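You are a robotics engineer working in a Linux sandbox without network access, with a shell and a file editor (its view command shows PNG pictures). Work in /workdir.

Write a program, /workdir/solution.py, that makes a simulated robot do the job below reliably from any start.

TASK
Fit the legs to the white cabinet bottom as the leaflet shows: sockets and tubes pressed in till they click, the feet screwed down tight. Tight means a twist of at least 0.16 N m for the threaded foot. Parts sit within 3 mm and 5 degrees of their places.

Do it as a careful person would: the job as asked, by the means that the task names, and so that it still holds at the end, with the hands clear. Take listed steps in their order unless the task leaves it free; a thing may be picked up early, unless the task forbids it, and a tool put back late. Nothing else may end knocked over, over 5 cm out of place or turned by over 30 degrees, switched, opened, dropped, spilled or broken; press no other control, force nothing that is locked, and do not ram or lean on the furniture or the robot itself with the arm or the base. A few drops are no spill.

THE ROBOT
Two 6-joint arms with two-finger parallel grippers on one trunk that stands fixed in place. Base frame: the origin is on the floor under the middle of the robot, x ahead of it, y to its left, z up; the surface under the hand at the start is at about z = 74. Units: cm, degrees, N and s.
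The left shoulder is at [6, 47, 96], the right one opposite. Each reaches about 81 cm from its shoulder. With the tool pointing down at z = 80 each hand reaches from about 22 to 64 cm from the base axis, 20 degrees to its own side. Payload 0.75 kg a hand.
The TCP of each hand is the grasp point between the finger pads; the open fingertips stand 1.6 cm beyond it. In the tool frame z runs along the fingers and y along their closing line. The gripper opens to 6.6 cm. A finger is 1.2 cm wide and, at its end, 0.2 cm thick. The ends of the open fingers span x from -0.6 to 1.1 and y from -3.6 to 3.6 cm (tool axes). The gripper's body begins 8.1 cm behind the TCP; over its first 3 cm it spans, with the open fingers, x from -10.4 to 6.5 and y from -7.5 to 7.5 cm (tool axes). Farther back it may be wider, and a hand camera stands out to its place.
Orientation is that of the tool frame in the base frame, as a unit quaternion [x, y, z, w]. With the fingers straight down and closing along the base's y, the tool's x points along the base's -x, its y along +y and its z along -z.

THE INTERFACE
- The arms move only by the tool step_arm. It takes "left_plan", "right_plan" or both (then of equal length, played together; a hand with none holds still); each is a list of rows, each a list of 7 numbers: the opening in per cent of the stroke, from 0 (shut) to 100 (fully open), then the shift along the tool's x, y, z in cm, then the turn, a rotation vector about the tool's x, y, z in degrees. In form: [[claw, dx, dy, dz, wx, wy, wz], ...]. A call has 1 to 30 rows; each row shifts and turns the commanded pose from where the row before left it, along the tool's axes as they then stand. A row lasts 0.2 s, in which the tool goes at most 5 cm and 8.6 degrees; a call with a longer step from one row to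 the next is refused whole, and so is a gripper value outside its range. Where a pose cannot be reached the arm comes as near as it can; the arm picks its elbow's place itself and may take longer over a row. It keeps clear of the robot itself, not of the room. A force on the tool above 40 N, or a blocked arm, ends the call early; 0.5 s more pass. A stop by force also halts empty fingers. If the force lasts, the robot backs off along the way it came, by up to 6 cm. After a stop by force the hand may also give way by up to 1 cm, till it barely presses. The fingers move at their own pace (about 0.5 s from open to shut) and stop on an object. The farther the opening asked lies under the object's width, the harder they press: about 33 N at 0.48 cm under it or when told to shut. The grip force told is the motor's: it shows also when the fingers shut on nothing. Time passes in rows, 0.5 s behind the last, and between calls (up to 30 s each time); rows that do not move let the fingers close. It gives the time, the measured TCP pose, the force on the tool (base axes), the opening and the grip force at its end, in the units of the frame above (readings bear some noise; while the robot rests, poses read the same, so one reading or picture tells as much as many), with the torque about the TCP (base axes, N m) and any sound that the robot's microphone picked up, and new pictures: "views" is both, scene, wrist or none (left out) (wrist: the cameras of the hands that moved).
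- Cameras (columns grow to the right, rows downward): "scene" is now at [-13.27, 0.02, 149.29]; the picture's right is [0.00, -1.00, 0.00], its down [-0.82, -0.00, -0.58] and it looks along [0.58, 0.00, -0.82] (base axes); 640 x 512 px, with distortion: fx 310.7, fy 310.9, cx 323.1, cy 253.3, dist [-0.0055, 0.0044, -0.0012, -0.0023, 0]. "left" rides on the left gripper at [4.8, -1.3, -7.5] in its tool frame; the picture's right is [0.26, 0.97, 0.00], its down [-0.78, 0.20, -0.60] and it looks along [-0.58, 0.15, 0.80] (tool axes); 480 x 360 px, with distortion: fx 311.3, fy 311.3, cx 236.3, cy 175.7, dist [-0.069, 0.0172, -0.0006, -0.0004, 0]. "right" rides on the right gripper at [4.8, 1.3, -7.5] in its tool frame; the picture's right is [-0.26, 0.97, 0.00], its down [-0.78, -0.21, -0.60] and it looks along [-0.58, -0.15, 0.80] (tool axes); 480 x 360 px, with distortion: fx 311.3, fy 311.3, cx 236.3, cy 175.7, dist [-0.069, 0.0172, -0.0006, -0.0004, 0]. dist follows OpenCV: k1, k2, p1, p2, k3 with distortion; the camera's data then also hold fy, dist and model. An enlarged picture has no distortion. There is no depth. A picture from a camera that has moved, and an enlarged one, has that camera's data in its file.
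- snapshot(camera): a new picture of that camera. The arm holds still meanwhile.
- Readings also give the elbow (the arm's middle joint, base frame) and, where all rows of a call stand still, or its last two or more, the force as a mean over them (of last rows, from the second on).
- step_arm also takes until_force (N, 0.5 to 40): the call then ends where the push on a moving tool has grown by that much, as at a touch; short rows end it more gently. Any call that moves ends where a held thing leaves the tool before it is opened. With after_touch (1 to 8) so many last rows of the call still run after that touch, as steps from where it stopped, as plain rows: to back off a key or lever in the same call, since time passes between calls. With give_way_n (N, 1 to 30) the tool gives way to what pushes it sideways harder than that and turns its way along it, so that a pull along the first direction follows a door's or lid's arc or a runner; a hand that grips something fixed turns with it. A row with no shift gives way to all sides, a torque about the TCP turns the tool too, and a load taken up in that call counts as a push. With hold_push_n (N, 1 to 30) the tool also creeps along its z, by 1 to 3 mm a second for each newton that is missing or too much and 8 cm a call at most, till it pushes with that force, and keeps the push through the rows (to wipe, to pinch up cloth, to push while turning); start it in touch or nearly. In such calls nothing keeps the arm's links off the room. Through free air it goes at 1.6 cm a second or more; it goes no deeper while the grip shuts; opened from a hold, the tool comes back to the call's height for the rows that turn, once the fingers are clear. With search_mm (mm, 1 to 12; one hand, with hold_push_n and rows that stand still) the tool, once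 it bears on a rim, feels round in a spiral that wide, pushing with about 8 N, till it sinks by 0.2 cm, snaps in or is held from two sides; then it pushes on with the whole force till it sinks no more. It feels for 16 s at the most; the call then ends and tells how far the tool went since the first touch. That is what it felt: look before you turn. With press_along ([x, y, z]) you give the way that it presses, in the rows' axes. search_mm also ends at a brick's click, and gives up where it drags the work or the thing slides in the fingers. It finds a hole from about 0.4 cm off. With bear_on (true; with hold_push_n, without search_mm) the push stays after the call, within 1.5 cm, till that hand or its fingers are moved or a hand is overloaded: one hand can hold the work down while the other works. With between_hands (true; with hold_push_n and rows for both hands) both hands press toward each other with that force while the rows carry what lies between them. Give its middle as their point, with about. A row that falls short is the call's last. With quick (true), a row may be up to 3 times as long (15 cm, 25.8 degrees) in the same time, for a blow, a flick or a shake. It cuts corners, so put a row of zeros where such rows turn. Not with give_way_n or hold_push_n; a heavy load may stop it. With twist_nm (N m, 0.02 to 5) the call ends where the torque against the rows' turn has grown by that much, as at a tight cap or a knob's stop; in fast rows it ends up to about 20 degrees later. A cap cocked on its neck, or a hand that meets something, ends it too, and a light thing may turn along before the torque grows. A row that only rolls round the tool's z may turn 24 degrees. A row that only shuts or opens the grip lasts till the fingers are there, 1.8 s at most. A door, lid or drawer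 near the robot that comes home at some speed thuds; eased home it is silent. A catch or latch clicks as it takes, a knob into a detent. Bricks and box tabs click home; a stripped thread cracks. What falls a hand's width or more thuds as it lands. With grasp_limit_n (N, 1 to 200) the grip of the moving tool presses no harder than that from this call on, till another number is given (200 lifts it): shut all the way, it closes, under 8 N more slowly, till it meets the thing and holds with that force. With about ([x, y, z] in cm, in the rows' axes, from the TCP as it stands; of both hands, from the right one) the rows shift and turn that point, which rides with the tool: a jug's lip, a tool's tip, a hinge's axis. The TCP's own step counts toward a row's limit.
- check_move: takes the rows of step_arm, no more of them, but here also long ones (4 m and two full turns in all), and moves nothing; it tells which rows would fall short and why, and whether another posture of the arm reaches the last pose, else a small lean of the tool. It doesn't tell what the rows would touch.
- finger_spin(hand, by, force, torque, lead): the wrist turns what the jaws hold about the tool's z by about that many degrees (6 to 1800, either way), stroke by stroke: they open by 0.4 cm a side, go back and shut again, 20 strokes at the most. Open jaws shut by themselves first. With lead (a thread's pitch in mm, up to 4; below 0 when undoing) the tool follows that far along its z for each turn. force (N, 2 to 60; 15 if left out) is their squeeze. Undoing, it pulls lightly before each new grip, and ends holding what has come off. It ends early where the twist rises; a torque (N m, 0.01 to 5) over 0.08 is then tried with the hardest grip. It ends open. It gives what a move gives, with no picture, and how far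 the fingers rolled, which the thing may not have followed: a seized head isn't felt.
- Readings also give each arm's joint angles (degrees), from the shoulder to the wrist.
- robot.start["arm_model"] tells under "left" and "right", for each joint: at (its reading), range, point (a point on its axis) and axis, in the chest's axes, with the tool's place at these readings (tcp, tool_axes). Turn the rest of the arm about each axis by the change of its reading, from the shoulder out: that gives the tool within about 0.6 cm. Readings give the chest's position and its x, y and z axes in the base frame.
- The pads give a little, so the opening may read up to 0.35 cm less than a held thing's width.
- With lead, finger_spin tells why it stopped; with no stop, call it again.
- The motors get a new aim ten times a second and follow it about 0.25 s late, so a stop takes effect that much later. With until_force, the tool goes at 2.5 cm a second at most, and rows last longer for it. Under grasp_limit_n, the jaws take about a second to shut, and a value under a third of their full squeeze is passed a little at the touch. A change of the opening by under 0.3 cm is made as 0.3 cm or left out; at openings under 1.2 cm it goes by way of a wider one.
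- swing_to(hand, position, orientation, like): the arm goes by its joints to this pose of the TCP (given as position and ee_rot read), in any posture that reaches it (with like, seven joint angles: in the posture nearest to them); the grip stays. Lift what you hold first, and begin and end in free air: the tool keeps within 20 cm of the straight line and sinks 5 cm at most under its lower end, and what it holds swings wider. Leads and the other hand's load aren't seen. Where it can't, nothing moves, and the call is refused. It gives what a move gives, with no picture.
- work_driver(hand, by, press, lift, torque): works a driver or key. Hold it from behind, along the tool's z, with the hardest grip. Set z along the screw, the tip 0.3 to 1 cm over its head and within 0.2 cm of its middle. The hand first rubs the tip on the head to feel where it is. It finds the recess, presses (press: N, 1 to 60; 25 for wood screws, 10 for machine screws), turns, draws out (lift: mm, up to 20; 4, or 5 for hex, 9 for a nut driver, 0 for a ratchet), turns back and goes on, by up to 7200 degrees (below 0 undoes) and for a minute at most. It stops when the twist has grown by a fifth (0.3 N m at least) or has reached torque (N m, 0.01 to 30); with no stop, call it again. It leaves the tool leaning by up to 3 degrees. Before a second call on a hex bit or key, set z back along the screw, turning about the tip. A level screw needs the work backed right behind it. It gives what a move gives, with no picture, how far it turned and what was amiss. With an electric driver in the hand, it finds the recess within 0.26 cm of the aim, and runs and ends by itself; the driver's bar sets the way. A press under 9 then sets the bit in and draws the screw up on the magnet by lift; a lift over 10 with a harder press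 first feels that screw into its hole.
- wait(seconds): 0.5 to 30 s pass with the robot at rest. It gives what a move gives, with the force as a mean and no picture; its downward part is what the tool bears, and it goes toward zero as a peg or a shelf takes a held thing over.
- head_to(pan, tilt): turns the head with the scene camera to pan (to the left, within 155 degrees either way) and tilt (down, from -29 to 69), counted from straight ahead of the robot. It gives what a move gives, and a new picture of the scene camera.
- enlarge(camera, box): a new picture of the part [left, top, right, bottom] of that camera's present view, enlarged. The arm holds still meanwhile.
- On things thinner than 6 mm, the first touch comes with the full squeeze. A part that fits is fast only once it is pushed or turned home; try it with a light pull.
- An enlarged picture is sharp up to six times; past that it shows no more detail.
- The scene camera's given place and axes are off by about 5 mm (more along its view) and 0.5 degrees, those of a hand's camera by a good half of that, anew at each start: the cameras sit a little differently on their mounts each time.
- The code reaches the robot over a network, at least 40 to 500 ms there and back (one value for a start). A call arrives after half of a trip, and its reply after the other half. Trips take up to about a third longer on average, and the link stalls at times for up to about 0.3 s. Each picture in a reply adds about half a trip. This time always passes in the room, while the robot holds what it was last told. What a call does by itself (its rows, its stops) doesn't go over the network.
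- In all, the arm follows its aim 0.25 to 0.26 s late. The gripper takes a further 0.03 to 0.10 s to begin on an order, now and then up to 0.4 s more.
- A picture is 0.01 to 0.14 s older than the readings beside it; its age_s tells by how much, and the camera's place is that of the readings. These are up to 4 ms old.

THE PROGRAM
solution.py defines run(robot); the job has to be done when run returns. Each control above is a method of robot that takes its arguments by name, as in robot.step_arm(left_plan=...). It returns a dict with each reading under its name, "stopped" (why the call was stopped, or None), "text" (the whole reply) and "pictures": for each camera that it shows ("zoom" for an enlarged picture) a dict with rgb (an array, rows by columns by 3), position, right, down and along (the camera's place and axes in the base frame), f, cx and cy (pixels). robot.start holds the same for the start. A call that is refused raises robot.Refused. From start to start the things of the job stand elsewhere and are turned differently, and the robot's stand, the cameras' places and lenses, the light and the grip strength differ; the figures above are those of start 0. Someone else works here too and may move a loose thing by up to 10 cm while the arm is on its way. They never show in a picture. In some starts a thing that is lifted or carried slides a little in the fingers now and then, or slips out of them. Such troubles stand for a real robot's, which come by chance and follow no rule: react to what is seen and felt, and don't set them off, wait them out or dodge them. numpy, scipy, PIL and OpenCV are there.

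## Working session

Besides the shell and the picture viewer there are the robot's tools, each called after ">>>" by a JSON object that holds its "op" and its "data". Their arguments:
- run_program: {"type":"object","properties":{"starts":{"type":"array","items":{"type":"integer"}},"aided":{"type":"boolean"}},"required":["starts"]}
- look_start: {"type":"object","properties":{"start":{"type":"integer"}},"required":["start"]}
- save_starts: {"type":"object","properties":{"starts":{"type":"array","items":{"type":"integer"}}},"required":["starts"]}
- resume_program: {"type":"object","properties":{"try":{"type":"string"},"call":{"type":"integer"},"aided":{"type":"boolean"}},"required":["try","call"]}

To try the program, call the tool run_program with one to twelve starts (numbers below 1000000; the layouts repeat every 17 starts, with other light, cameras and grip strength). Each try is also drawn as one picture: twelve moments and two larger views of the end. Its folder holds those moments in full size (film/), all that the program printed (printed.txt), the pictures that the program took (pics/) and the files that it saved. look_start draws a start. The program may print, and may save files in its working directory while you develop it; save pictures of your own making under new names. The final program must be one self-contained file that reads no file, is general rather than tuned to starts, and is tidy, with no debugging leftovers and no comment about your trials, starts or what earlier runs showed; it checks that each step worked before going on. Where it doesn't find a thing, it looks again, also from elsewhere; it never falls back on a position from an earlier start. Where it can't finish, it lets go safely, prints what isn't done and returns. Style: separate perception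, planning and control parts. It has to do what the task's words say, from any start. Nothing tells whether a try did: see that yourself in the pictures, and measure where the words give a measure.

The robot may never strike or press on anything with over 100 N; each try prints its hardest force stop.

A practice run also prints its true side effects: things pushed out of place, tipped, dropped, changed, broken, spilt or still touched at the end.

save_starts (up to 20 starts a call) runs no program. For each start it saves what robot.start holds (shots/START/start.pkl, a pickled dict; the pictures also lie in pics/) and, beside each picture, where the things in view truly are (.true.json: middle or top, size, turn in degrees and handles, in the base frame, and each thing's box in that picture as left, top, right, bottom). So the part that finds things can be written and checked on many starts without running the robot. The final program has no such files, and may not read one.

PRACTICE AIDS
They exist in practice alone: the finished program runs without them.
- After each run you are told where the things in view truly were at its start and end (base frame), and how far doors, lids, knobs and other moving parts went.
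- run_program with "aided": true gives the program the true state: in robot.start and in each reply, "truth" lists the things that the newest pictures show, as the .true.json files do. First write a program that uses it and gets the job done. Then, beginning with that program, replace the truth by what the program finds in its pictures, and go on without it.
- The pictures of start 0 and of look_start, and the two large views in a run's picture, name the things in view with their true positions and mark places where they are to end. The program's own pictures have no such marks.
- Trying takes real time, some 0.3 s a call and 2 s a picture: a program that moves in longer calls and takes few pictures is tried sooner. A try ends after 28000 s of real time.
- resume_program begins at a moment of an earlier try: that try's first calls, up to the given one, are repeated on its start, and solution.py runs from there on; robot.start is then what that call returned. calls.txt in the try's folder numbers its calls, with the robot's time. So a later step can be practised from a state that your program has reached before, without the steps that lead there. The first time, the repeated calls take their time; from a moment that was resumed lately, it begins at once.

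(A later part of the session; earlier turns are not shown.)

View /workdir/runs/003_start0/film.png

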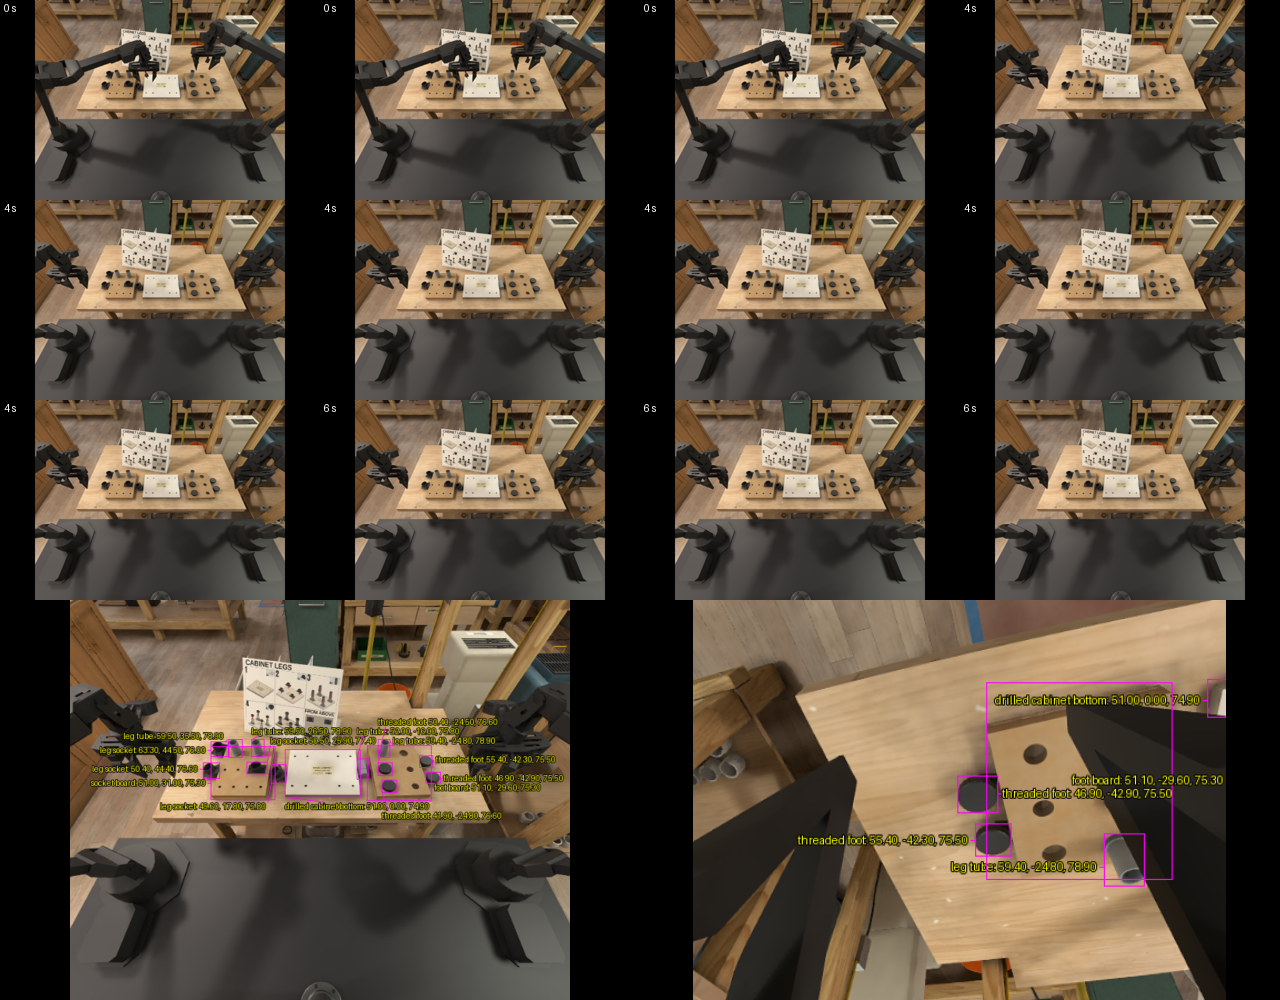

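```bash
cd /workdir; mkdir -p v; cat > mont.py <<'E'
import sys
from PIL import Image, ImageDraw
def mont(files,out,cols=2,scale=1.0,label=True):
    ims=[Image.open(f).convert('RGB') if isinstance(f,str) else Image.fromarray(f) for f in files]
    ims=[i.resize((int(i.width*scale),int(i.height*scale)),Image.LANCZOS) for i in ims]
    w=max(i.width for i in ims);h=max(i.height for i in ims)
    rows=(len(ims)+cols-1)//cols
    M=Image.new('RGB',(w*cols,h*rows))
    for k,i in enumerate(ims):
        if label and isinstance(files[k],str): ImageDraw.Draw(i).text((3,3),files[k].split('/')[-1],fill=(255,255,0))
        M.paste(i,((k%cols)*w,(k//cols)*h))
    M.save(out)
if __name__=='__main__':
    mont(sys.argv[4:],sys.argv[1],int(sys.argv[2]),float(sys.argv[3]))
E
P=runs/003_start0/pics; python3 mont.py v/a.png 2 1 $P/00[5678]_zoom.png;  python3 mont.py v/b.png 2 1 $P/004_zoom.png $P/009_zoom.png $P/01[01]_zoom.png
```

```text
(no output)
```

View /workdir/v/a.png

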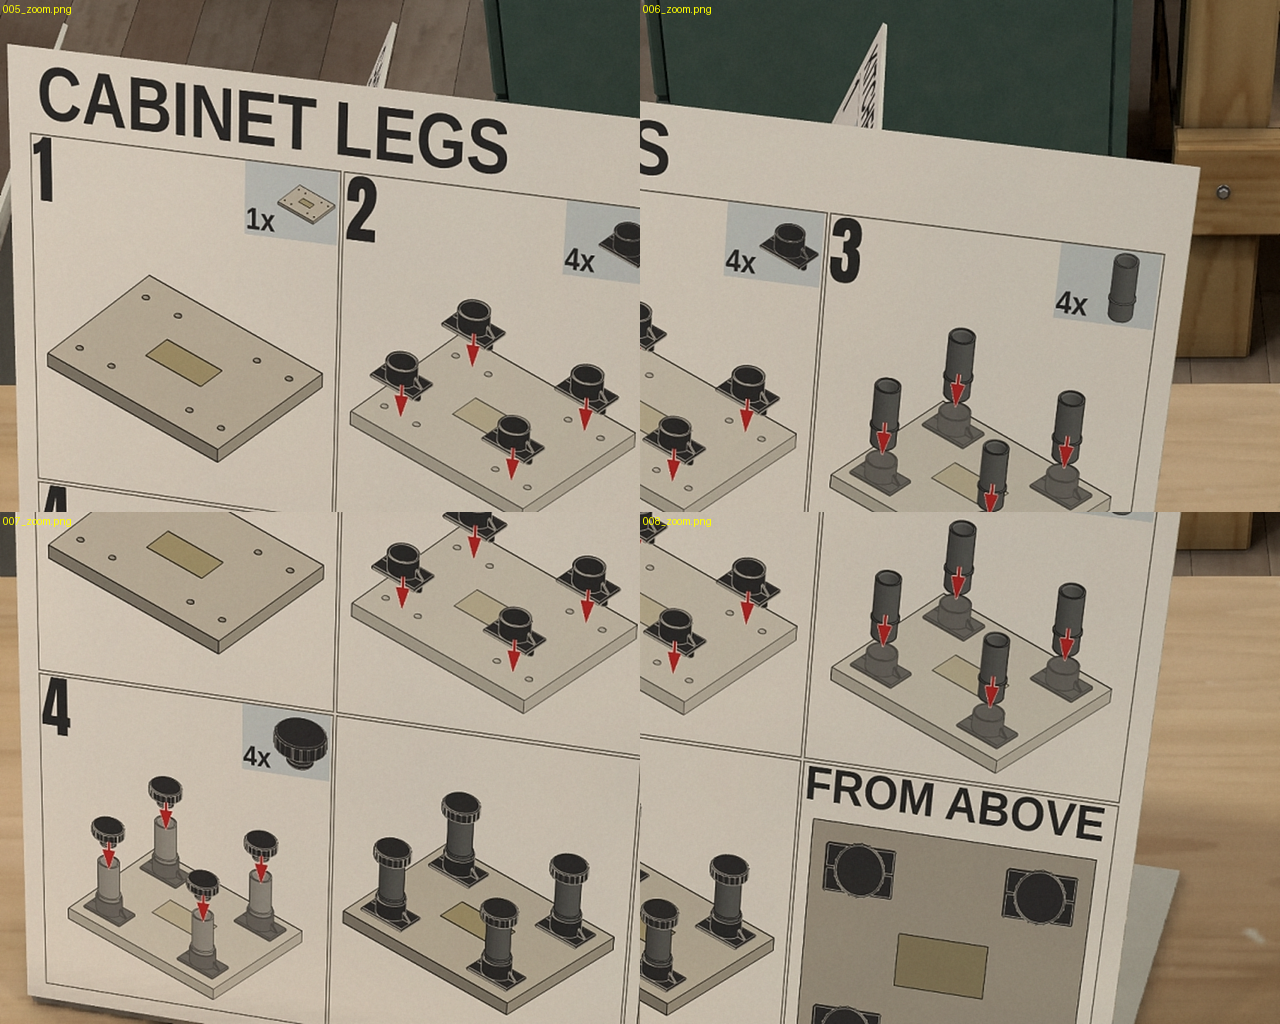

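View /workdir/v/b.png

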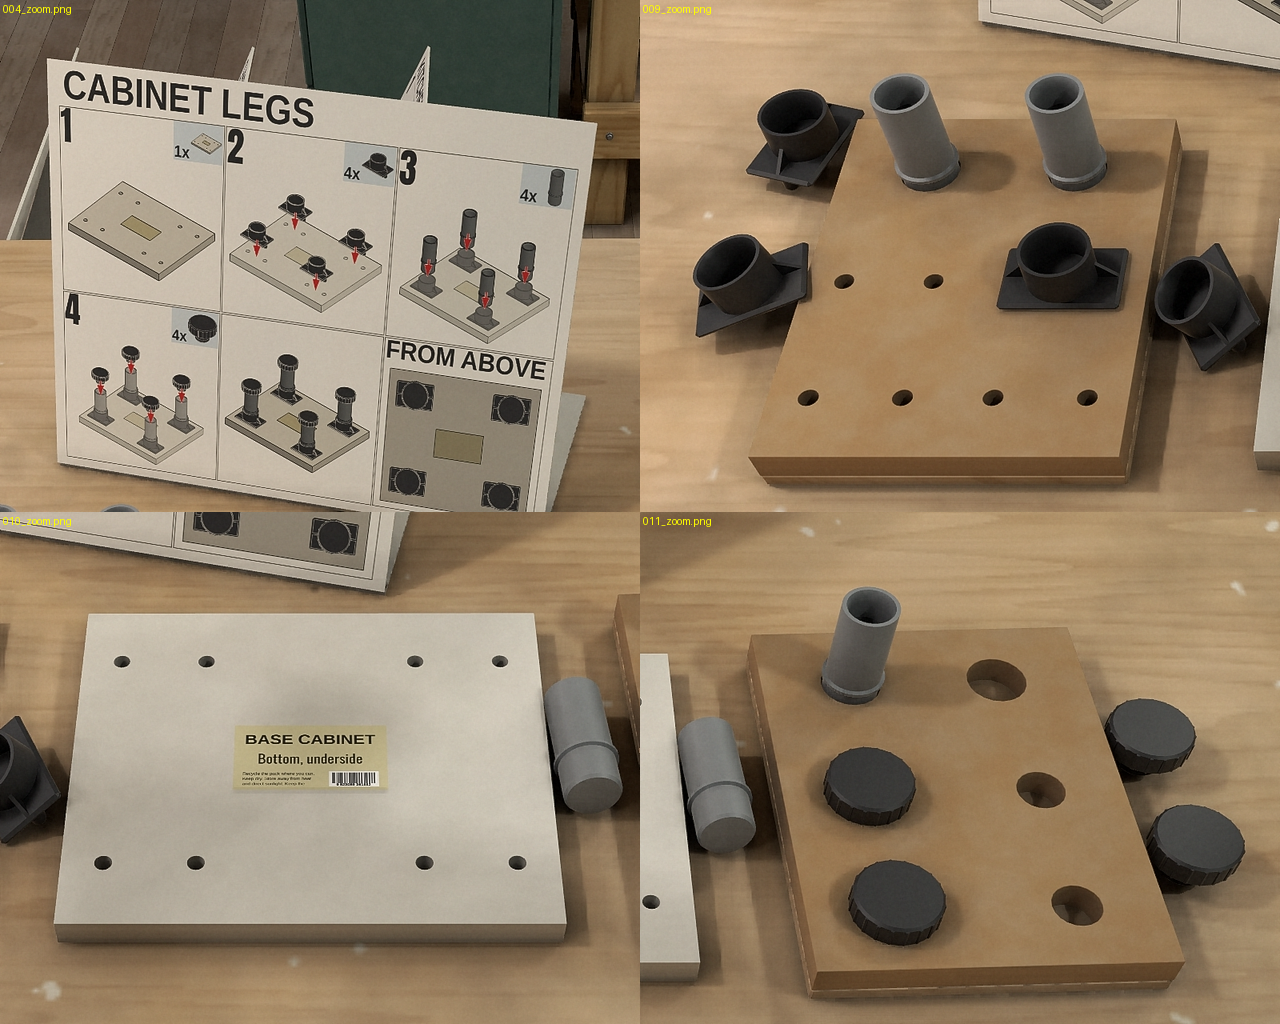

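```bash
cd /workdir; cat > solution.py <<'E'
import numpy as np, json, time
def run(robot):
    t0=time.time()
    r=robot.swing_to(hand='left',position=[15,72,105],orientation=[0,1,0,0])
    r=robot.swing_to(hand='right',position=[15,-72,105],orientation=[0,1,0,0])
    r=robot.head_to(pan=0,tilt=48)
    p=r['pictures']['scene']
    json.dump(r['truth'],open('truth.json','w'))
    for y in (45,15,-15,-45):
        d=np.array([48,y,75])-p['position']
        u=p['cx']+p['f']*(d@p['right'])/(d@p['along']); v=p['cy']+p['f']*(d@p['down'])/(d@p['along'])
        r=robot.enlarge(camera='scene',box=[int(u-75),int(v-60),int(u+75),int(v+60)])
    print(time.time()-t0)
E
```

```text
(no output)
```

>>> {"op": "run_program", "data": {"starts": [3,6,15], "aided": true}}

```text
start 3: the program ran to its end; ended at 8 s after 7 calls; force stops 0; side effects: none; picture: runs/004_start3/film.png
truly, at the start (base frame, cm): drilled cabinet bottom middle [43.7, 1.6, 74.9], turned 1.0 degrees; leg socket middle [59.8, 22.9, 75.8], turned 23.0 degrees; leg socket middle [50.4, 21.7, 75.8], turned -162.0 degrees; leg socket middle [52.0, 51.1, 75.8], turned -78.0 degrees; leg socket middle [35.6, 21.5, 75.8], turned 44.0 degrees; leg tube middle [55.7, 41.0, 78.9], turned -88.0 degrees; leg tube middle [56.0, -22.6, 78.9], turned -91.0 degrees; leg tube middle [58.6, 48.3, 75.8], turned -104.0 degrees; leg tube middle [54.8, -39.3, 75.8], turned 177.0 degrees; threaded foot middle [47.0, -21.9, 76.6], turned -91.0 degrees; threaded foot middle [33.0, -40.0, 75.8], turned 163.0 degrees; threaded foot middle [41.5, -14.0, 75.8], turned -91.0 degrees; threaded foot middle [42.5, -39.1, 75.8], turned -84.0 degrees; foot board middle [47.4, -27.0, 75.3], turned -91.0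 degrees
truly, at the end (base frame, cm): drilled cabinet bottom middle [43.7, 1.6, 74.9], turned 1.0 degrees; leg socket middle [59.8, 22.9, 75.8], turned 23.0 degrees; leg socket middle [50.4, 21.7, 75.8], turned -162.0 degrees; leg socket middle [52.0, 51.1, 75.8], turned -78.0 degrees; leg socket middle [35.6, 21.5, 75.8], turned 44.0 degrees; leg tube middle [55.7, 41.0, 78.9], turned -88.0 degrees; leg tube middle [56.0, -22.6, 78.9], turned -91.0 degrees; leg tube middle [58.6, 48.3, 75.8], turned -104.0 degrees; leg tube middle [54.8, -39.3, 75.8], turned 177.0 degrees; threaded foot middle [47.0, -21.9, 76.6], turned -91.0 degrees; threaded foot middle [33.0, -40.0, 75.8], turned 163.0 degrees; threaded foot middle [41.5, -14.0, 75.8], turned -91.0 degrees; threaded foot middle [42.5, -39.1, 75.8], turned -84.0 degrees
8.501527547836304

start 6: the program ran to its end; ended at 6 s after 7 calls; force stops 0; side effects: none; picture: runs/004_start6/film.png
truly, at the start (base frame, cm): drilled cabinet bottom middle [54.4, -9.8, 74.9], turned -4.0 degrees; leg socket middle [58.6, 41.9, 76.3], turned 1.0 degrees; leg socket middle [60.6, 12.3, 75.8], turned 4.0 degrees; leg socket middle [44.4, 38.8, 75.8], turned 1.0 degrees; leg socket middle [67.7, 11.4, 75.8], turned 137.0 degrees; leg tube middle [46.2, 13.3, 75.9], turned -70.0 degrees; leg tube middle [59.8, -48.9, 75.8], turned -9.0 degrees; leg tube middle [64.5, 21.5, 78.9], turned -90.0 degrees; leg tube middle [64.5, -40.5, 78.9], turned -90.0 degrees; threaded foot middle [55.5, -30.9, 76.6], turned -90.0 degrees; threaded foot middle [55.5, -41.1, 76.6], turned -90.0 degrees; threaded foot middle [43.0, -48.6, 75.5], turned 65.0 degrees; threaded foot middle [47.0, -41.1, 76.6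], turned -90.0 degrees; foot board middle [56.0, -36.0, 75.3], turned -90.0 degrees; socket board middle [56.0, 26.0, 75.3], turned -90.0 degrees
truly, at the end (base frame, cm): drilled cabinet bottom middle [54.4, -9.8, 74.9], turned -4.0 degrees; leg socket middle [58.6, 41.9, 76.3], turned 1.0 degrees; leg socket middle [60.6, 12.3, 75.8], turned 4.0 degrees; leg socket middle [44.4, 38.8, 75.8], turned 1.0 degrees; leg socket middle [67.7, 11.4, 75.8], turned 137.0 degrees; leg tube middle [46.2, 13.3, 75.9], turned -70.0 degrees; leg tube middle [59.8, -48.9, 75.8], turned -9.0 degrees; leg tube middle [64.5, 21.5, 78.9], turned -90.0 degrees; leg tube middle [64.5, -40.5, 78.9], turned -90.0 degrees; threaded foot middle [55.5, -30.9, 76.6], turned -90.0 degrees; threaded foot middle [55.5, -41.1, 76.6], turned -90.0 degrees; threaded foot middle [43.0, -48.6, 75.5], turned 65.0 degrees; threaded foot middle [47.0, -41.1, 76.6], turned -90.0 degrees
7.080763101577759

start 15: the program ran to its end; ended at 9 s after 7 calls; force stops 0; side effects: none; picture: runs/004_start15/film.png
truly, at the start (base frame, cm): drilled cabinet bottom middle [51.0, -10.0, 74.9], turned -90.0 degrees; leg socket middle [49.0, 35.0, 75.8], turned -157.0 degrees; leg socket middle [50.5, 15.9, 77.4], turned -90.0 degrees; leg socket middle [36.7, 33.8, 75.8], turned 29.0 degrees; leg socket middle [43.9, 6.0, 76.3], turned 1.0 degrees; leg tube middle [60.9, 33.9, 75.8], turned -6.0 degrees; leg tube middle [64.0, -28.7, 75.8], turned 81.0 degrees; leg tube middle [57.5, 8.0, 75.8], turned -68.0 degrees; leg tube middle [59.5, -45.5, 78.9], turned -90.0 degrees; threaded foot middle [56.6, -54.2, 75.5], turned 2.0 degrees; threaded foot middle [50.5, -46.1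, 76.6], turned -90.0 degrees; threaded foot middle [51.4, -29.0, 75.8], turned -143.0 degrees; threaded foot middle [35.7, -48.4, 75.8], turned -106.0 degrees; socket board middle [51.0, 21.0, 75.3], turned -90.0 degrees; foot board middle [51.0, -41.0, 75.3], turned -90.0 degrees
truly, at the end (base frame, cm): drilled cabinet bottom middle [51.0, -10.0, 74.9], turned -90.0 degrees; leg socket middle [49.0, 35.0, 75.8], turned -157.0 degrees; leg socket middle [50.5, 15.9, 77.4], turned -90.0 degrees; leg socket middle [36.7, 33.8, 75.8], turned 29.0 degrees; leg socket middle [43.9, 6.0, 76.3], turned 1.0 degrees; leg tube middle [60.9, 33.9, 75.8], turned -6.0 degrees; leg tube middle [64.0, -28.7, 75.8], turned 81.0 degrees; leg tube middle [57.5, 8.0, 75.8], turned -68.0 degrees; leg tube middle [59.5, -45.5, 78.9], turned -90.0 degrees; threaded foot middle [56.6, -54.2, 75.5], turned 2.0 degrees; threaded foot middle [50.5, -46.1, 76.6], turned -90.0 degrees; threaded foot middle [51.4, -29.0, 75.8], turned -143.0 degrees; threaded foot middle [35.7, -48.4, 75.8], turned -106.0 degrees
9.182098627090454
```

```bash
cd /workdir; ls runs runs/*start3
```

```text
runs:
002_start1
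003_start0
004_start15
004_start3
004_start6

runs/004_start3:
calls.txt
film
film.png
pics
printed.txt
solution.py
truth.json
```

```bash
cd /workdir; ls runs/004_start3/pics; for s in 3 6 15; do P=runs/004_start$s/pics; python3 mont.py v/s$s.png 2 1 $P/00[4567]_zoom.png; done
```

```text
000_left.json
000_left.png
000_right.json
000_right.png
000_scene.json
000_scene.png
004_scene.json
004_scene.png
005_zoom.json
005_zoom.png
006_zoom.json
006_zoom.png
007_zoom.json
007_zoom.png
008_zoom.json
008_zoom.png
```

View /workdir/v/s3.png

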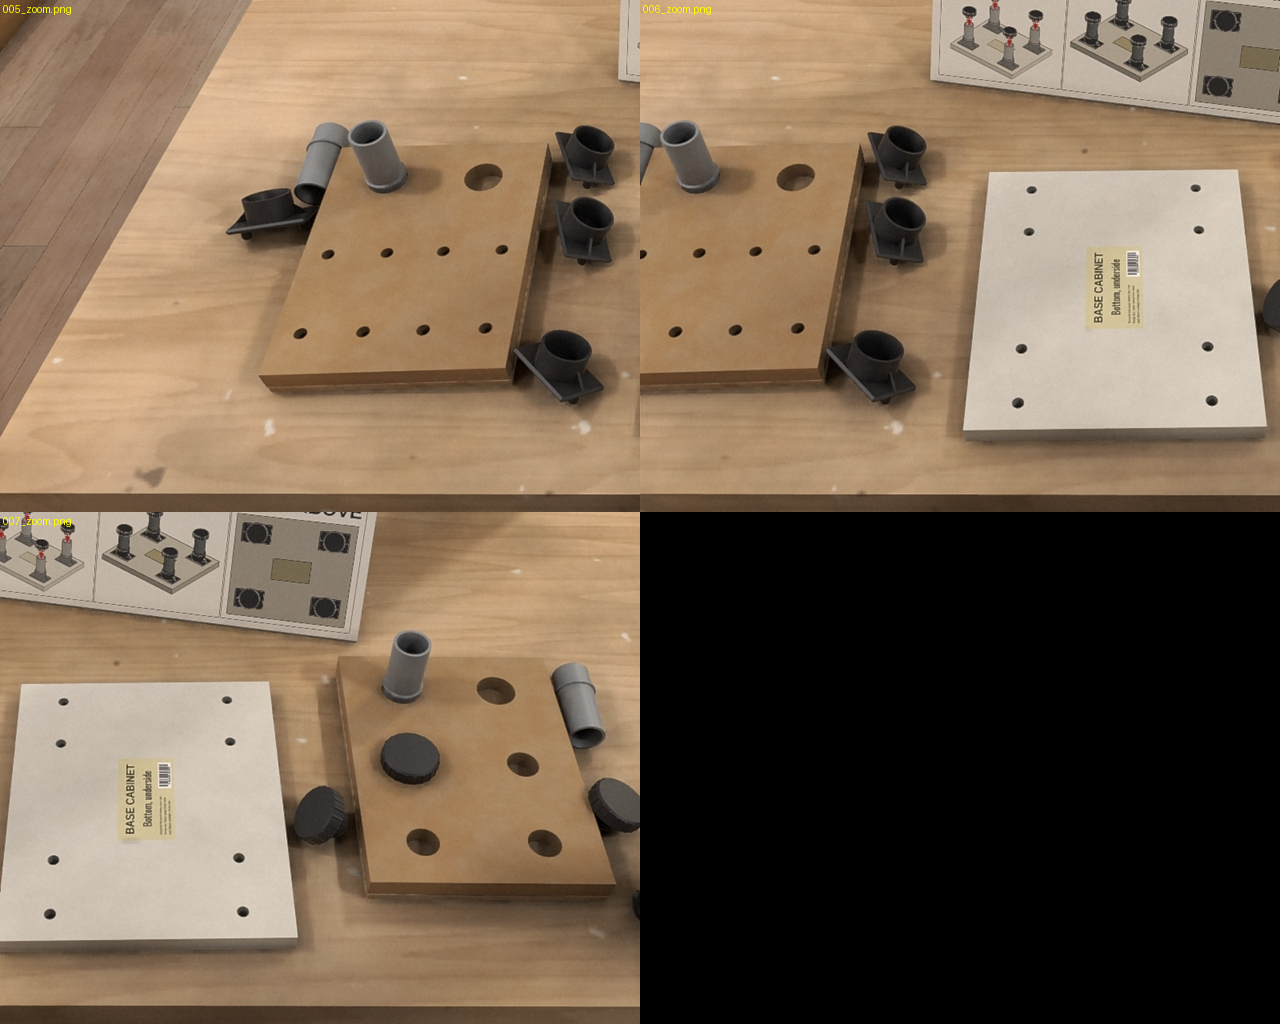

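View /workdir/v/s15.png

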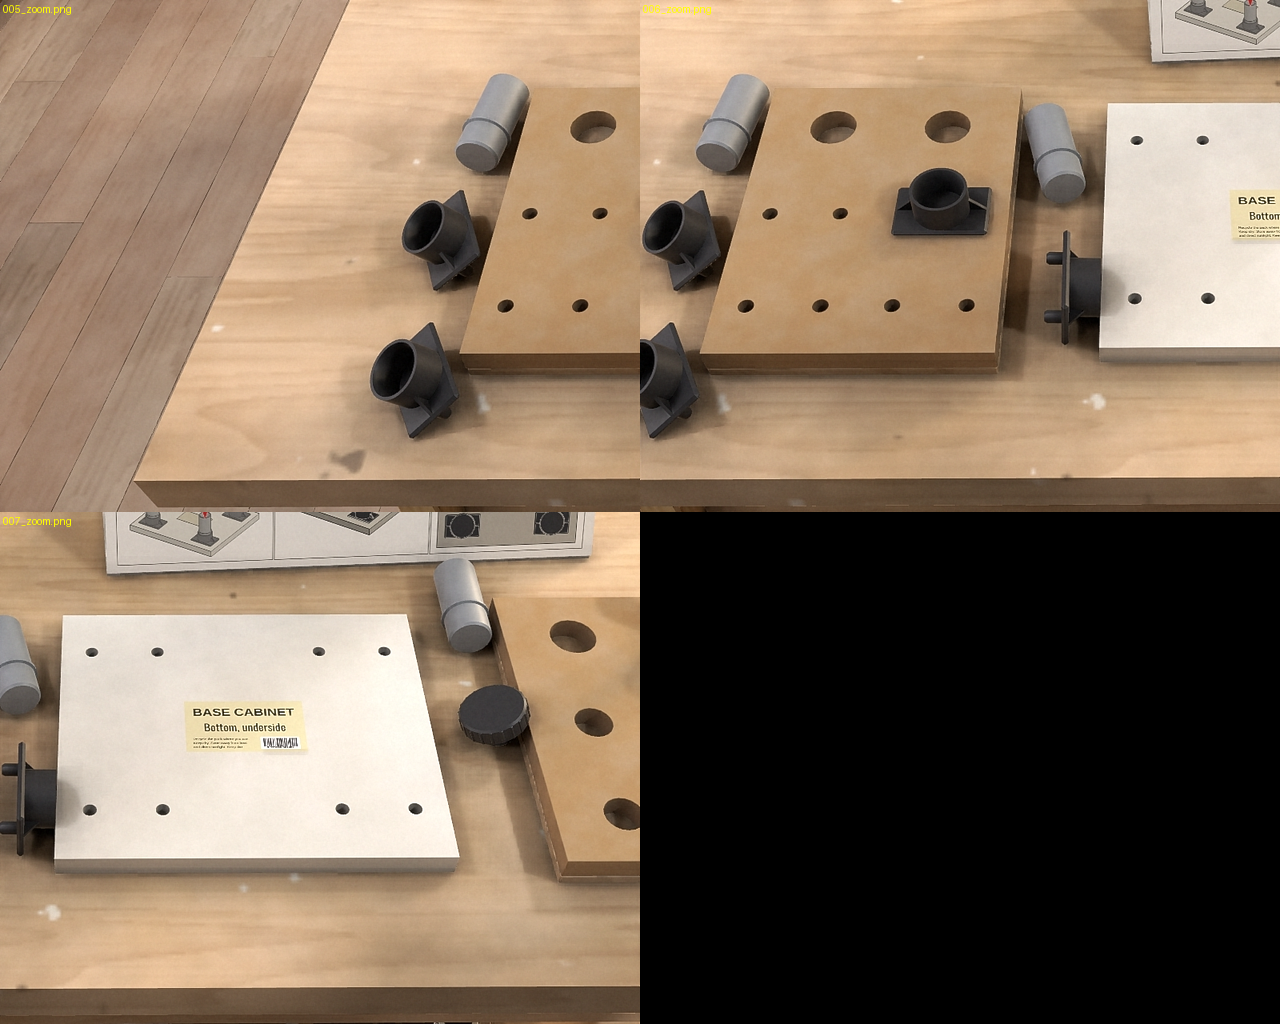

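```bash
cd /workdir; cat > devlog.py <<'E'
class Logged:
    def __init__(s, robot):
        s.r=robot; s.log=[('start',{},s.strip(robot.start))]; s.start=robot.start; s.Refused=robot.Refused
    def strip(s,r):
        d=dict(r)
        if 'pictures' in d: d['pictures']={c:{k:v for k,v in p.items() if k!='rgb'} for c,p in (d['pictures'] or {}).items()}
        return d
    def __getattr__(s,name):
        def f(**kw):
            try: r=getattr(s.r,name)(**kw)
            except s.Refused as e:
                s.log.append((name,kw,{'refused':str(e)})); raise
            s.log.append((name,kw,s.strip(r))); return r
        return f
    def save(s):
        import pickle; pickle.dump(s.log,open('log.pkl','wb'))
E
cat devlog.py > solution.py; cat >> solution.py <<'E'
import numpy as np, json, time
from scipy.spatial.transform import Rotation as Ro
def short(r,h='left'): return (r['time'],r[h+'_position'],np.round((Ro.from_quat(r[h+'_ee_rot'])*Ro.from_quat([0,1,0,0]).inv()).as_rotvec(degrees=True),2).tolist(),r[h+'_force'],r[h+'_finger_gap'],r['stopped'])
def run(robot):
    robot=Logged(robot)
    try: go(robot)
    finally: robot.save()
def go(robot):
    r=robot.swing_to(hand='right',position=[25,-50,105],orientation=[0,1,0,0])
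    r=robot.swing_to(hand='left',position=[45,5,92],orientation=[0,1,0,0]); print(short(r))
    for k in range(3):
        r=robot.step_arm(left_plan=[[100,0,0,0,0,0,0]]); print('zero',short(r))
    print(r['text'])
    print(robot.check_move(left_plan=[[100,0,0,1,0,0,0]]))
    print(robot.check_move(left_plan=[[100,-50,0,1,0,0,0]])['text'])
    for ax in range(3):
        for d in (0.1,0.1,0.1,0.1,0.1,1,-0.1,-0.1,-0.1,-0.1,-0.1,-1):
            row=[100,0,0,0,0,0,0]; row[1+ax]=d
            r=robot.step_arm(left_plan=[row]); print(ax,d,short(r))
    r=robot.wait(seconds=2); print('wait',short(r))
    for g in (100,70,40,0):
        r=robot.step_arm(left_plan=[[g,0,0,0,0,0,0]],views='wrist'); print(g,short(r))
    r=robot.step_arm(left_plan=[[100,0,0,0,0,0,0]])
    # side views of the gripper
    p=robot.snapshot(camera='scene')['pictures']['scene']
    def zoom(P,w):
        d=np.array(P)-p['position']
        u=p['cx']+p['f']*(d@p['right'])/(d@p['along']); v=p['cy']+p['f']*(d@p['down'])/(d@p['along'])
        return robot.enlarge(camera='scene',box=[int(u-w),int(v-w*.8),int(u+w),int(v+w*.8)])
    zoom([45,5,100],70)
    q=(Ro.from_euler('z',-90,degrees=True)*Ro.from_quat([0,1,0,0])).as_quat()
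    r=robot.swing_to(hand='left',position=[45,5,92],orientation=q.tolist()); print(short(r))
    zoom([45,5,100],70)
    q=(Ro.from_euler('y',-55,degrees=True)*Ro.from_quat([0,1,0,0])*Ro.from_euler('z',180,degrees=True)).as_quat()
    r=robot.swing_to(hand='left',position=[45,15,100],orientation=(Ro.from_euler('y',-55,degrees=True)*Ro.from_quat([0,1,0,0])).as_quat().tolist()); print(short(r))
    zoom([39,15,104],70)
    r=robot.step_arm(left_plan=[[100,0,0,0,0,0,22.5]]*4); print(short(r))
    zoom([39,15,104],70)
E
```

```text
(no output)
```

>>> {"op": "run_program", "data": {"starts": [0]}}

```text
start 0: the program ran to its end; ended at 53 s after 57 calls; force stops 0; side effects: none; picture: runs/005_start0/film.png
truly, at the start (base frame, cm): drilled cabinet bottom middle [51.0, 0.0, 74.9], turned -90.0 degrees; leg socket middle [50.4, 44.4, 76.6], turned -75.0 degrees; leg socket middle [50.5, 25.9, 77.4], turned -90.0 degrees; leg socket middle [63.3, 44.5, 76.0], turned -16.0 degrees; leg socket middle [49.6, 17.8, 75.8], turned 26.0 degrees; leg tube middle [59.5, 35.5, 78.9], turned -90.0 degrees; leg tube middle [59.4, -24.8, 78.9], turned -88.0 degrees; leg tube middle [59.5, 26.5, 78.9], turned -90.0 degrees; leg tube middle [52.0, -16.0, 75.8], turned 93.0 degrees; threaded foot middle [50.4, -24.5, 76.6], turned -88.0 degrees; threaded foot middle [46.9, -42.9, 75.5], turned 140.0 degrees; threaded foot middle [41.9, -24.8, 76.6], turned -88.0 degrees; threaded foot middle [55.4, -42.3, 75.5], turned 112.0 degrees; foot board middle [51.1, -29.6, 75.3], turned -88.0 degrees; socket board middle [51.0, 31.0, 75.3], turned -90.0 degrees
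truly, at the end (base frame, cm): drilled cabinet bottom middle [51.0, 0.0, 74.9], turned -90.0 degrees; leg socket middle [50.4, 44.4, 76.6], turned -75.0 degrees; leg socket middle [50.5, 25.9, 77.4], turned -90.0 degrees; leg socket middle [49.6, 17.8, 75.8], turned 26.0 degrees; leg tube middle [59.4, -24.8, 78.9], turned -88.0 degrees; leg tube middle [52.0, -16.0, 75.8], turned 93.0 degrees; threaded foot middle [50.4, -24.5, 76.6], turned -88.0 degrees; threaded foot middle [46.9, -42.9, 75.5], turned 140.0 degrees; threaded foot middle [41.9, -24.8, 76.6], turned -88.0 degrees; threaded foot middle [55.4, -42.3, 75.5], turned 112.0 degrees; socket board middle [51.0, 31.0, 75.3], turned -90.0 degrees; leaflet middle [80.4, 13.6, 87.3], turned -103.0 degrees; foot board middle [51.1, -29.6, 75.3], turned -88.0 degrees
.8, 3.3], 6.6, None)
1 0.1 (19.7, [44.76, 5.4, 90.57], [1.15, 1.15, -0.11], [7.9, -8.4, 3.8], 6.6, None)
1 0.1 (20.5, [44.8, 5.52, 90.35], [1.26, 1.26, -0.11], [9.3, -11.3, 3.9], 6.6, None)
1 1 (21.4, [44.59, 6.64, 89.1], [2.29, 2.06, -0.11], [15.7, -17.1, 1.3], 6.6, None)
1 -0.1 (22.2, [44.58, 6.66, 89.11], [2.18, 2.06, -0.11], [5.3, -6.3, -2.4], 6.6, None)
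1 -0.1 (23.1, [44.6, 6.64, 89.24], [2.18, 1.95, -0.11], [-3.2, 3.3, -5.3], 6.6, None)
1 -0.1 (24.1, [44.71, 6.56, 89.46], [1.95, 1.83, -0.11], [-4.1, 5.2, -3.7], 6.6, None)
1 -0.1 (25.0, [44.75, 6.52, 89.67], [1.95, 1.72, -0.11], [-6.5, 6.3, -4.4], 6.6, None)
1 -0.1 (25.8, [44.86, 6.37, 90.13], [1.49, 1.37, -0.11], [-8.5, 9.0, -3.7], 6.6, None)
1 -1 (26.7, [44.98, 5.26, 91.21], [0.69, 0.57, -0.11], [-14.8, 16.0, -3.4], 6.6, None)
2 0.1 (27.5, [44.96, 5.22, 91.21], [0.69, 0.57, -0.11], [-6.2, 6.1, -0.5], 6.6, None)
2 0.1 (28.4, [44.98, 5.24, 90.91], [0.69, 0.57, -0.11], [5.9, -4.2, 4.1], 6.6, None)
2 0.1 (29.2, [44.98, 5.24, 90.88], [0.69, 0.57, -0.11], [4.5, -4.6, 3.2], 6.6, None)
2 0.1 (30.1, [44.95, 5.23, 90.74], [0.69, 0.57, -0.11], [5.3, -5.1, 3.4], 6.6, None)
2 0.1 (30.9, [44.94, 5.23, 90.71], [0.8, 0.57, -0.11], [4.9, -4.1, 2.7], 6.6, None)
2 1 (31.8, [44.88, 5.28, 89.51], [0.92, 0.8, -0.11], [6.8, -6.3, 2.9], 6.6, None)
2 -0.1 (32.7, [44.86, 5.3, 89.46], [0.92, 0.8, -0.11], [6.3, -5.9, 3.1], 6.6, None)
2 -0.1 (33.5, [44.83, 5.31, 89.46], [1.03, 0.92, -0.11], [-9.9, 11.4, -2.0], 6.6, None)
2 -0.1 (34.4, [44.81, 5.33, 89.47], [1.15, 0.92, -0.11], [-8.3, 10.7, -1.8], 6.6, None)
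2 -0.1 (35.2, [44.79, 5.33, 89.48], [1.15, 1.03, -0.11], [-7.6, 9.9, -2.1], 6.6, None)
2 -0.1 (36.1, [44.81, 5.32, 89.63], [1.15, 1.03, -0.11], [-12.1, 12.2, -3.3], 6.6, None)
2 -1 (36.9, [44.79, 5.33, 90.5], [1.26, 1.03, -0.11], [-12.2, 12.3, -3.5], 6.6, None)
wait (39.6, [44.84, 5.3, 90.64], [1.15, 1.03, -0.11], [-9.2, 10.3, -3.0], 6.6, None)
100 (40.4, [44.84, 5.3, 90.65], [1.15, 0.92, -0.11], [-9.4, 9.8, -2.7], 6.6, None)
70 (41.5, [44.84, 5.3, 90.69], [1.15, 1.03, -0.11], [-11.9, 12.3, -3.2], 4.6, None)
40 (42.6, [44.83, 5.32, 90.75], [1.15, 1.03, -0.11], [-11.8, 12.6, -3.5], 2.6, None)
0 (43.8, [44.84, 5.31, 90.76], [1.15, 0.92, -0.11], [-10.0, 10.2, -3.4], 0.0, None)
(48.1, [44.92, 5.24, 91.08], [0.13, 1.27, -89.35], [-14.7, 15.2, -3.4], 6.56, None)
(50.9, [45.16, 15.03, 98.01], [2.14, -53.38, -0.36], [7.5, -10.1, -1.1], 6.56, None)
(52.5, [45.02, 14.99, 98.05], [42.76, -40.66, -82.89], [6.4, -9.0, -1.1], 6.56, None)
```

```bash
cd /workdir; R=$(ls -d runs/*start0 | tail -1); cat $R/printed.txt | cut -c1-600; ls $R/pics/*.png
```

```text
(3.3, [44.75, 5.12, 91.2], [0.69, 0.57, -0.11], [-14.4, 16.3, -3.5], 6.6, None)
zero (4.1, [44.78, 5.09, 91.19], [0.69, 0.57, -0.11], [-15.0, 14.8, -3.1], 6.6, None)
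zero (5.0, [44.79, 5.09, 91.2], [0.69, 0.57, -0.11], [-13.5, 14.4, -3.6], 6.6, None)
zero (5.8, [44.8, 5.09, 91.2], [0.69, 0.57, -0.11], [-12.5, 14.1, -2.3], 6.6, None)
time: 5.8
left_position: [44.8, 5.09, 91.2]
left_ee_rot: [0.001, 1.0, 0.006, -0.005]
left_force: [-12.5, 14.1, -2.3]
left_mean force: [-13.1, 13.78, -2.51]
left_wrist_torque: [-0.15, -0.1, 0.0]
left_finger_gap: 6.6
left_finger_force: 0.1
left_joint angles: [47.2, 52.7, 0.0, 34.0, 0.0, 94.2, 47.1]
left_elbow: [24.7, 26.79, 109.4]
right_position: [25.04, -50.0, 104.66]
right_ee_rot: [-0.001, 1.0, 0.0, -0.009]
right_force: [5.9, 0.0, 2.5]
right_mean force: [5.35, -0.09, 3.16]
right_wrist_torque: [-0.03, 0.2, -0.01]
right_finger_gap: 6.6
right_finger_force: 0.1
right_joint angles: [-8.8, -31.0, 0.0, 121.3, -0.2, 90.8, -8.9]
right_elbow: [-4.21, -45.4, 124.8]
left joints allow a turn about the tool's z of: [220.0, -120.0]
chest position: [0.0, 0.01, 95.99]
chest axes: [[1.0, 0.0, 0.0], [0.0, 1.0, 0.0], [0.0, 0.0, 1.0]]
head pan, tilt: [0.2, 54.8]
{'stopped': None, 'text': 'every row is in reach', 'every row is in reach': '', 'pictures': {}}
left hand would fall short: row 1 (row 1: the arm is stretched; short by 48.2 cm and 0.0 degrees; no clear posture reaches the last pose from here)
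0 0.1 (7.0, [44.8, 5.1, 91.19], [0.69, 0.57, -0.11], [-1.3, 0.9, 1.5], 6.6, None)
0 0.1 (7.8, [44.75, 5.16, 91.0], [0.8, 0.69, -0.11], [5.5, -5.8, 2.8], 6.6, None)
0 0.1 (8.7, [44.63, 5.2, 90.68], [1.03, 0.92, -0.11], [8.1, -7.2, 2.9], 6.6, None)
0 0.1 (9.5, [44.59, 5.27, 90.47], [1.15, 1.15, -0.11], [8.9, -9.8, 3.3], 6.6, None)
0 0.1 (10.4, [44.43, 5.24, 90.19], [1.37, 1.26, -0.11], [10.8, -10.7, 2.7], 6.6, None)
0 1 (11.2, [43.39, 5.34, 89.04], [2.29, 2.06, -0.11], [16.1, -18.3, 0.1], 6.6, None)
0 -0.1 (12.1, [43.37, 5.34, 89.06], [2.29, 2.06, -0.11], [8.1, -8.5, -1.2], 6.6, None)
0 -0.1 (12.9, [43.39, 5.34, 89.11], [2.29, 1.95, -0.11], [-2.8, 2.9, -4.9], 6.6, None)
0 -0.1 (13.8, [43.4, 5.33, 89.16], [2.29, 1.95, -0.11], [-2.0, 1.8, -3.9], 6.6, None)
0 -0.1 (14.6, [43.55, 5.28, 89.46], [1.95, 1.83, -0.11], [-5.0, 4.9, -4.3], 6.6, None)
0 -0.1 (15.4, [43.65, 5.16, 89.83], [1.72, 1.49, -0.11], [-6.5, 7.1, -4.2], 6.6, None)
0 -1 (16.3, [44.77, 5.11, 91.12], [0.69, 0.57, -0.11], [-14.5, 16.1, -2.8], 6.6, None)
1 0.1 (17.1, [44.8, 5.11, 91.14], [0.69, 0.57, -0.11], [1.7, -2.7, 3.4], 6.6, None)
1 0.1 (18.0, [44.87, 5.24, 91.13], [0.69, 0.57, -0.11], [1.8, -2.3, 2.0], 6.6, None)
1 0.1 (18.8, [44.77, 5.38, 90.6], [1.15, 1.03, -0.11], [7.8, -9.8, 3.3], 6.6, None)
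1 0.1 (19.7, [44.76, 5.4, 90.57], [1.15, 1.15, -0.11], [7.9, -8.4, 3.8], 6.6, None)
1 0.1 (20.5, [44.8, 5.52, 90.35], [1.26, 1.26, -0.11], [9.3, -11.3, 3.9], 6.6, None)
1 1 (21.4, [44.59, 6.64, 89.1], [2.29, 2.06, -0.11], [15.7, -17.1, 1.3], 6.6, None)
1 -0.1 (22.2, [44.58, 6.66, 89.11], [2.18, 2.06, -0.11], [5.3, -6.3, -2.4], 6.6, None)
1 -0.1 (23.1, [44.6, 6.64, 89.24], [2.18, 1.95, -0.11], [-3.2, 3.3, -5.3], 6.6, None)
1 -0.1 (24.1, [44.71, 6.56, 89.46], [1.95, 1.83, -0.11], [-4.1, 5.2, -3.7], 6.6, None)
1 -0.1 (25.0, [44.75, 6.52, 89.67], [1.95, 1.72, -0.11], [-6.5, 6.3, -4.4], 6.6, None)
1 -0.1 (25.8, [44.86, 6.37, 90.13], [1.49, 1.37, -0.11], [-8.5, 9.0, -3.7], 6.6, None)
1 -1 (26.7, [44.98, 5.26, 91.21], [0.69, 0.57, -0.11], [-14.8, 16.0, -3.4], 6.6, None)
2 0.1 (27.5, [44.96, 5.22, 91.21], [0.69, 0.57, -0.11], [-6.2, 6.1, -0.5], 6.6, None)
2 0.1 (28.4, [44.98, 5.24, 90.91], [0.69, 0.57, -0.11], [5.9, -4.2, 4.1], 6.6, None)
2 0.1 (29.2, [44.98, 5.24, 90.88], [0.69, 0.57, -0.11], [4.5, -4.6, 3.2], 6.6, None)
2 0.1 (30.1, [44.95, 5.23, 90.74], [0.69, 0.57, -0.11], [5.3, -5.1, 3.4], 6.6, None)
2 0.1 (30.9, [44.94, 5.23, 90.71], [0.8, 0.57, -0.11], [4.9, -4.1, 2.7], 6.6, None)
2 1 (31.8, [44.88, 5.28, 89.51], [0.92, 0.8, -0.11], [6.8, -6.3, 2.9], 6.6, None)
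2 -0.1 (32.7, [44.86, 5.3, 89.46], [0.92, 0.8, -0.11], [6.3, -5.9, 3.1], 6.6, None)
2 -0.1 (33.5, [44.83, 5.31, 89.46], [1.03, 0.92, -0.11], [-9.9, 11.4, -2.0], 6.6, None)
2 -0.1 (34.4, [44.81, 5.33, 89.47], [1.15, 0.92, -0.11], [-8.3, 10.7, -1.8], 6.6, None)
2 -0.1 (35.2, [44.79, 5.33, 89.48], [1.15, 1.03, -0.11], [-7.6, 9.9, -2.1], 6.6, None)
2 -0.1 (36.1, [44.81, 5.32, 89.63], [1.15, 1.03, -0.11], [-12.1, 12.2, -3.3], 6.6, None)
2 -1 (36.9, [44.79, 5.33, 90.5], [1.26, 1.03, -0.11], [-12.2, 12.3, -3.5], 6.6, None)
wait (39.6, [44.84, 5.3, 90.64], [1.15, 1.03, -0.11], [-9.2, 10.3, -3.0], 6.6, None)
100 (40.4, [44.84, 5.3, 90.65], [1.15, 0.92, -0.11], [-9.4, 9.8, -2.7], 6.6, None)
70 (41.5, [44.84, 5.3, 90.69], [1.15, 1.03, -0.11], [-11.9, 12.3, -3.2], 4.6, None)
40 (42.6, [44.83, 5.32, 90.75], [1.15, 1.03, -0.11], [-11.8, 12.6, -3.5], 2.6, None)
0 (43.8, [44.84, 5.31, 90.76], [1.15, 0.92, -0.11], [-10.0, 10.2, -3.4], 0.0, None)
(48.1, [44.92, 5.24, 91.08], [0.13, 1.27, -89.35], [-14.7, 15.2, -3.4], 6.56, None)
(50.9, [45.16, 15.03, 98.01], [2.14, -53.38, -0.36], [7.5, -10.1, -1.1], 6.56, None)
(52.5, [45.02, 14.99, 98.05], [42.76, -40.66, -82.89], [6.4, -9.0, -1.1], 6.56, None)
runs/005_start0/pics/000_left.png
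runs/005_start0/pics/000_right.png
runs/005_start0/pics/000_scene.png
runs/005_start0/pics/052_left.png
runs/005_start0/pics/053_left.png
runs/005_start0/pics/054_left.png
runs/005_start0/pics/056_left.png
runs/005_start0/pics/058_scene.png
runs/005_start0/pics/059_zoom.png
runs/005_start0/pics/061_zoom.png
runs/005_start0/pics/064_zoom.png
runs/005_start0/pics/066_zoom.png
```

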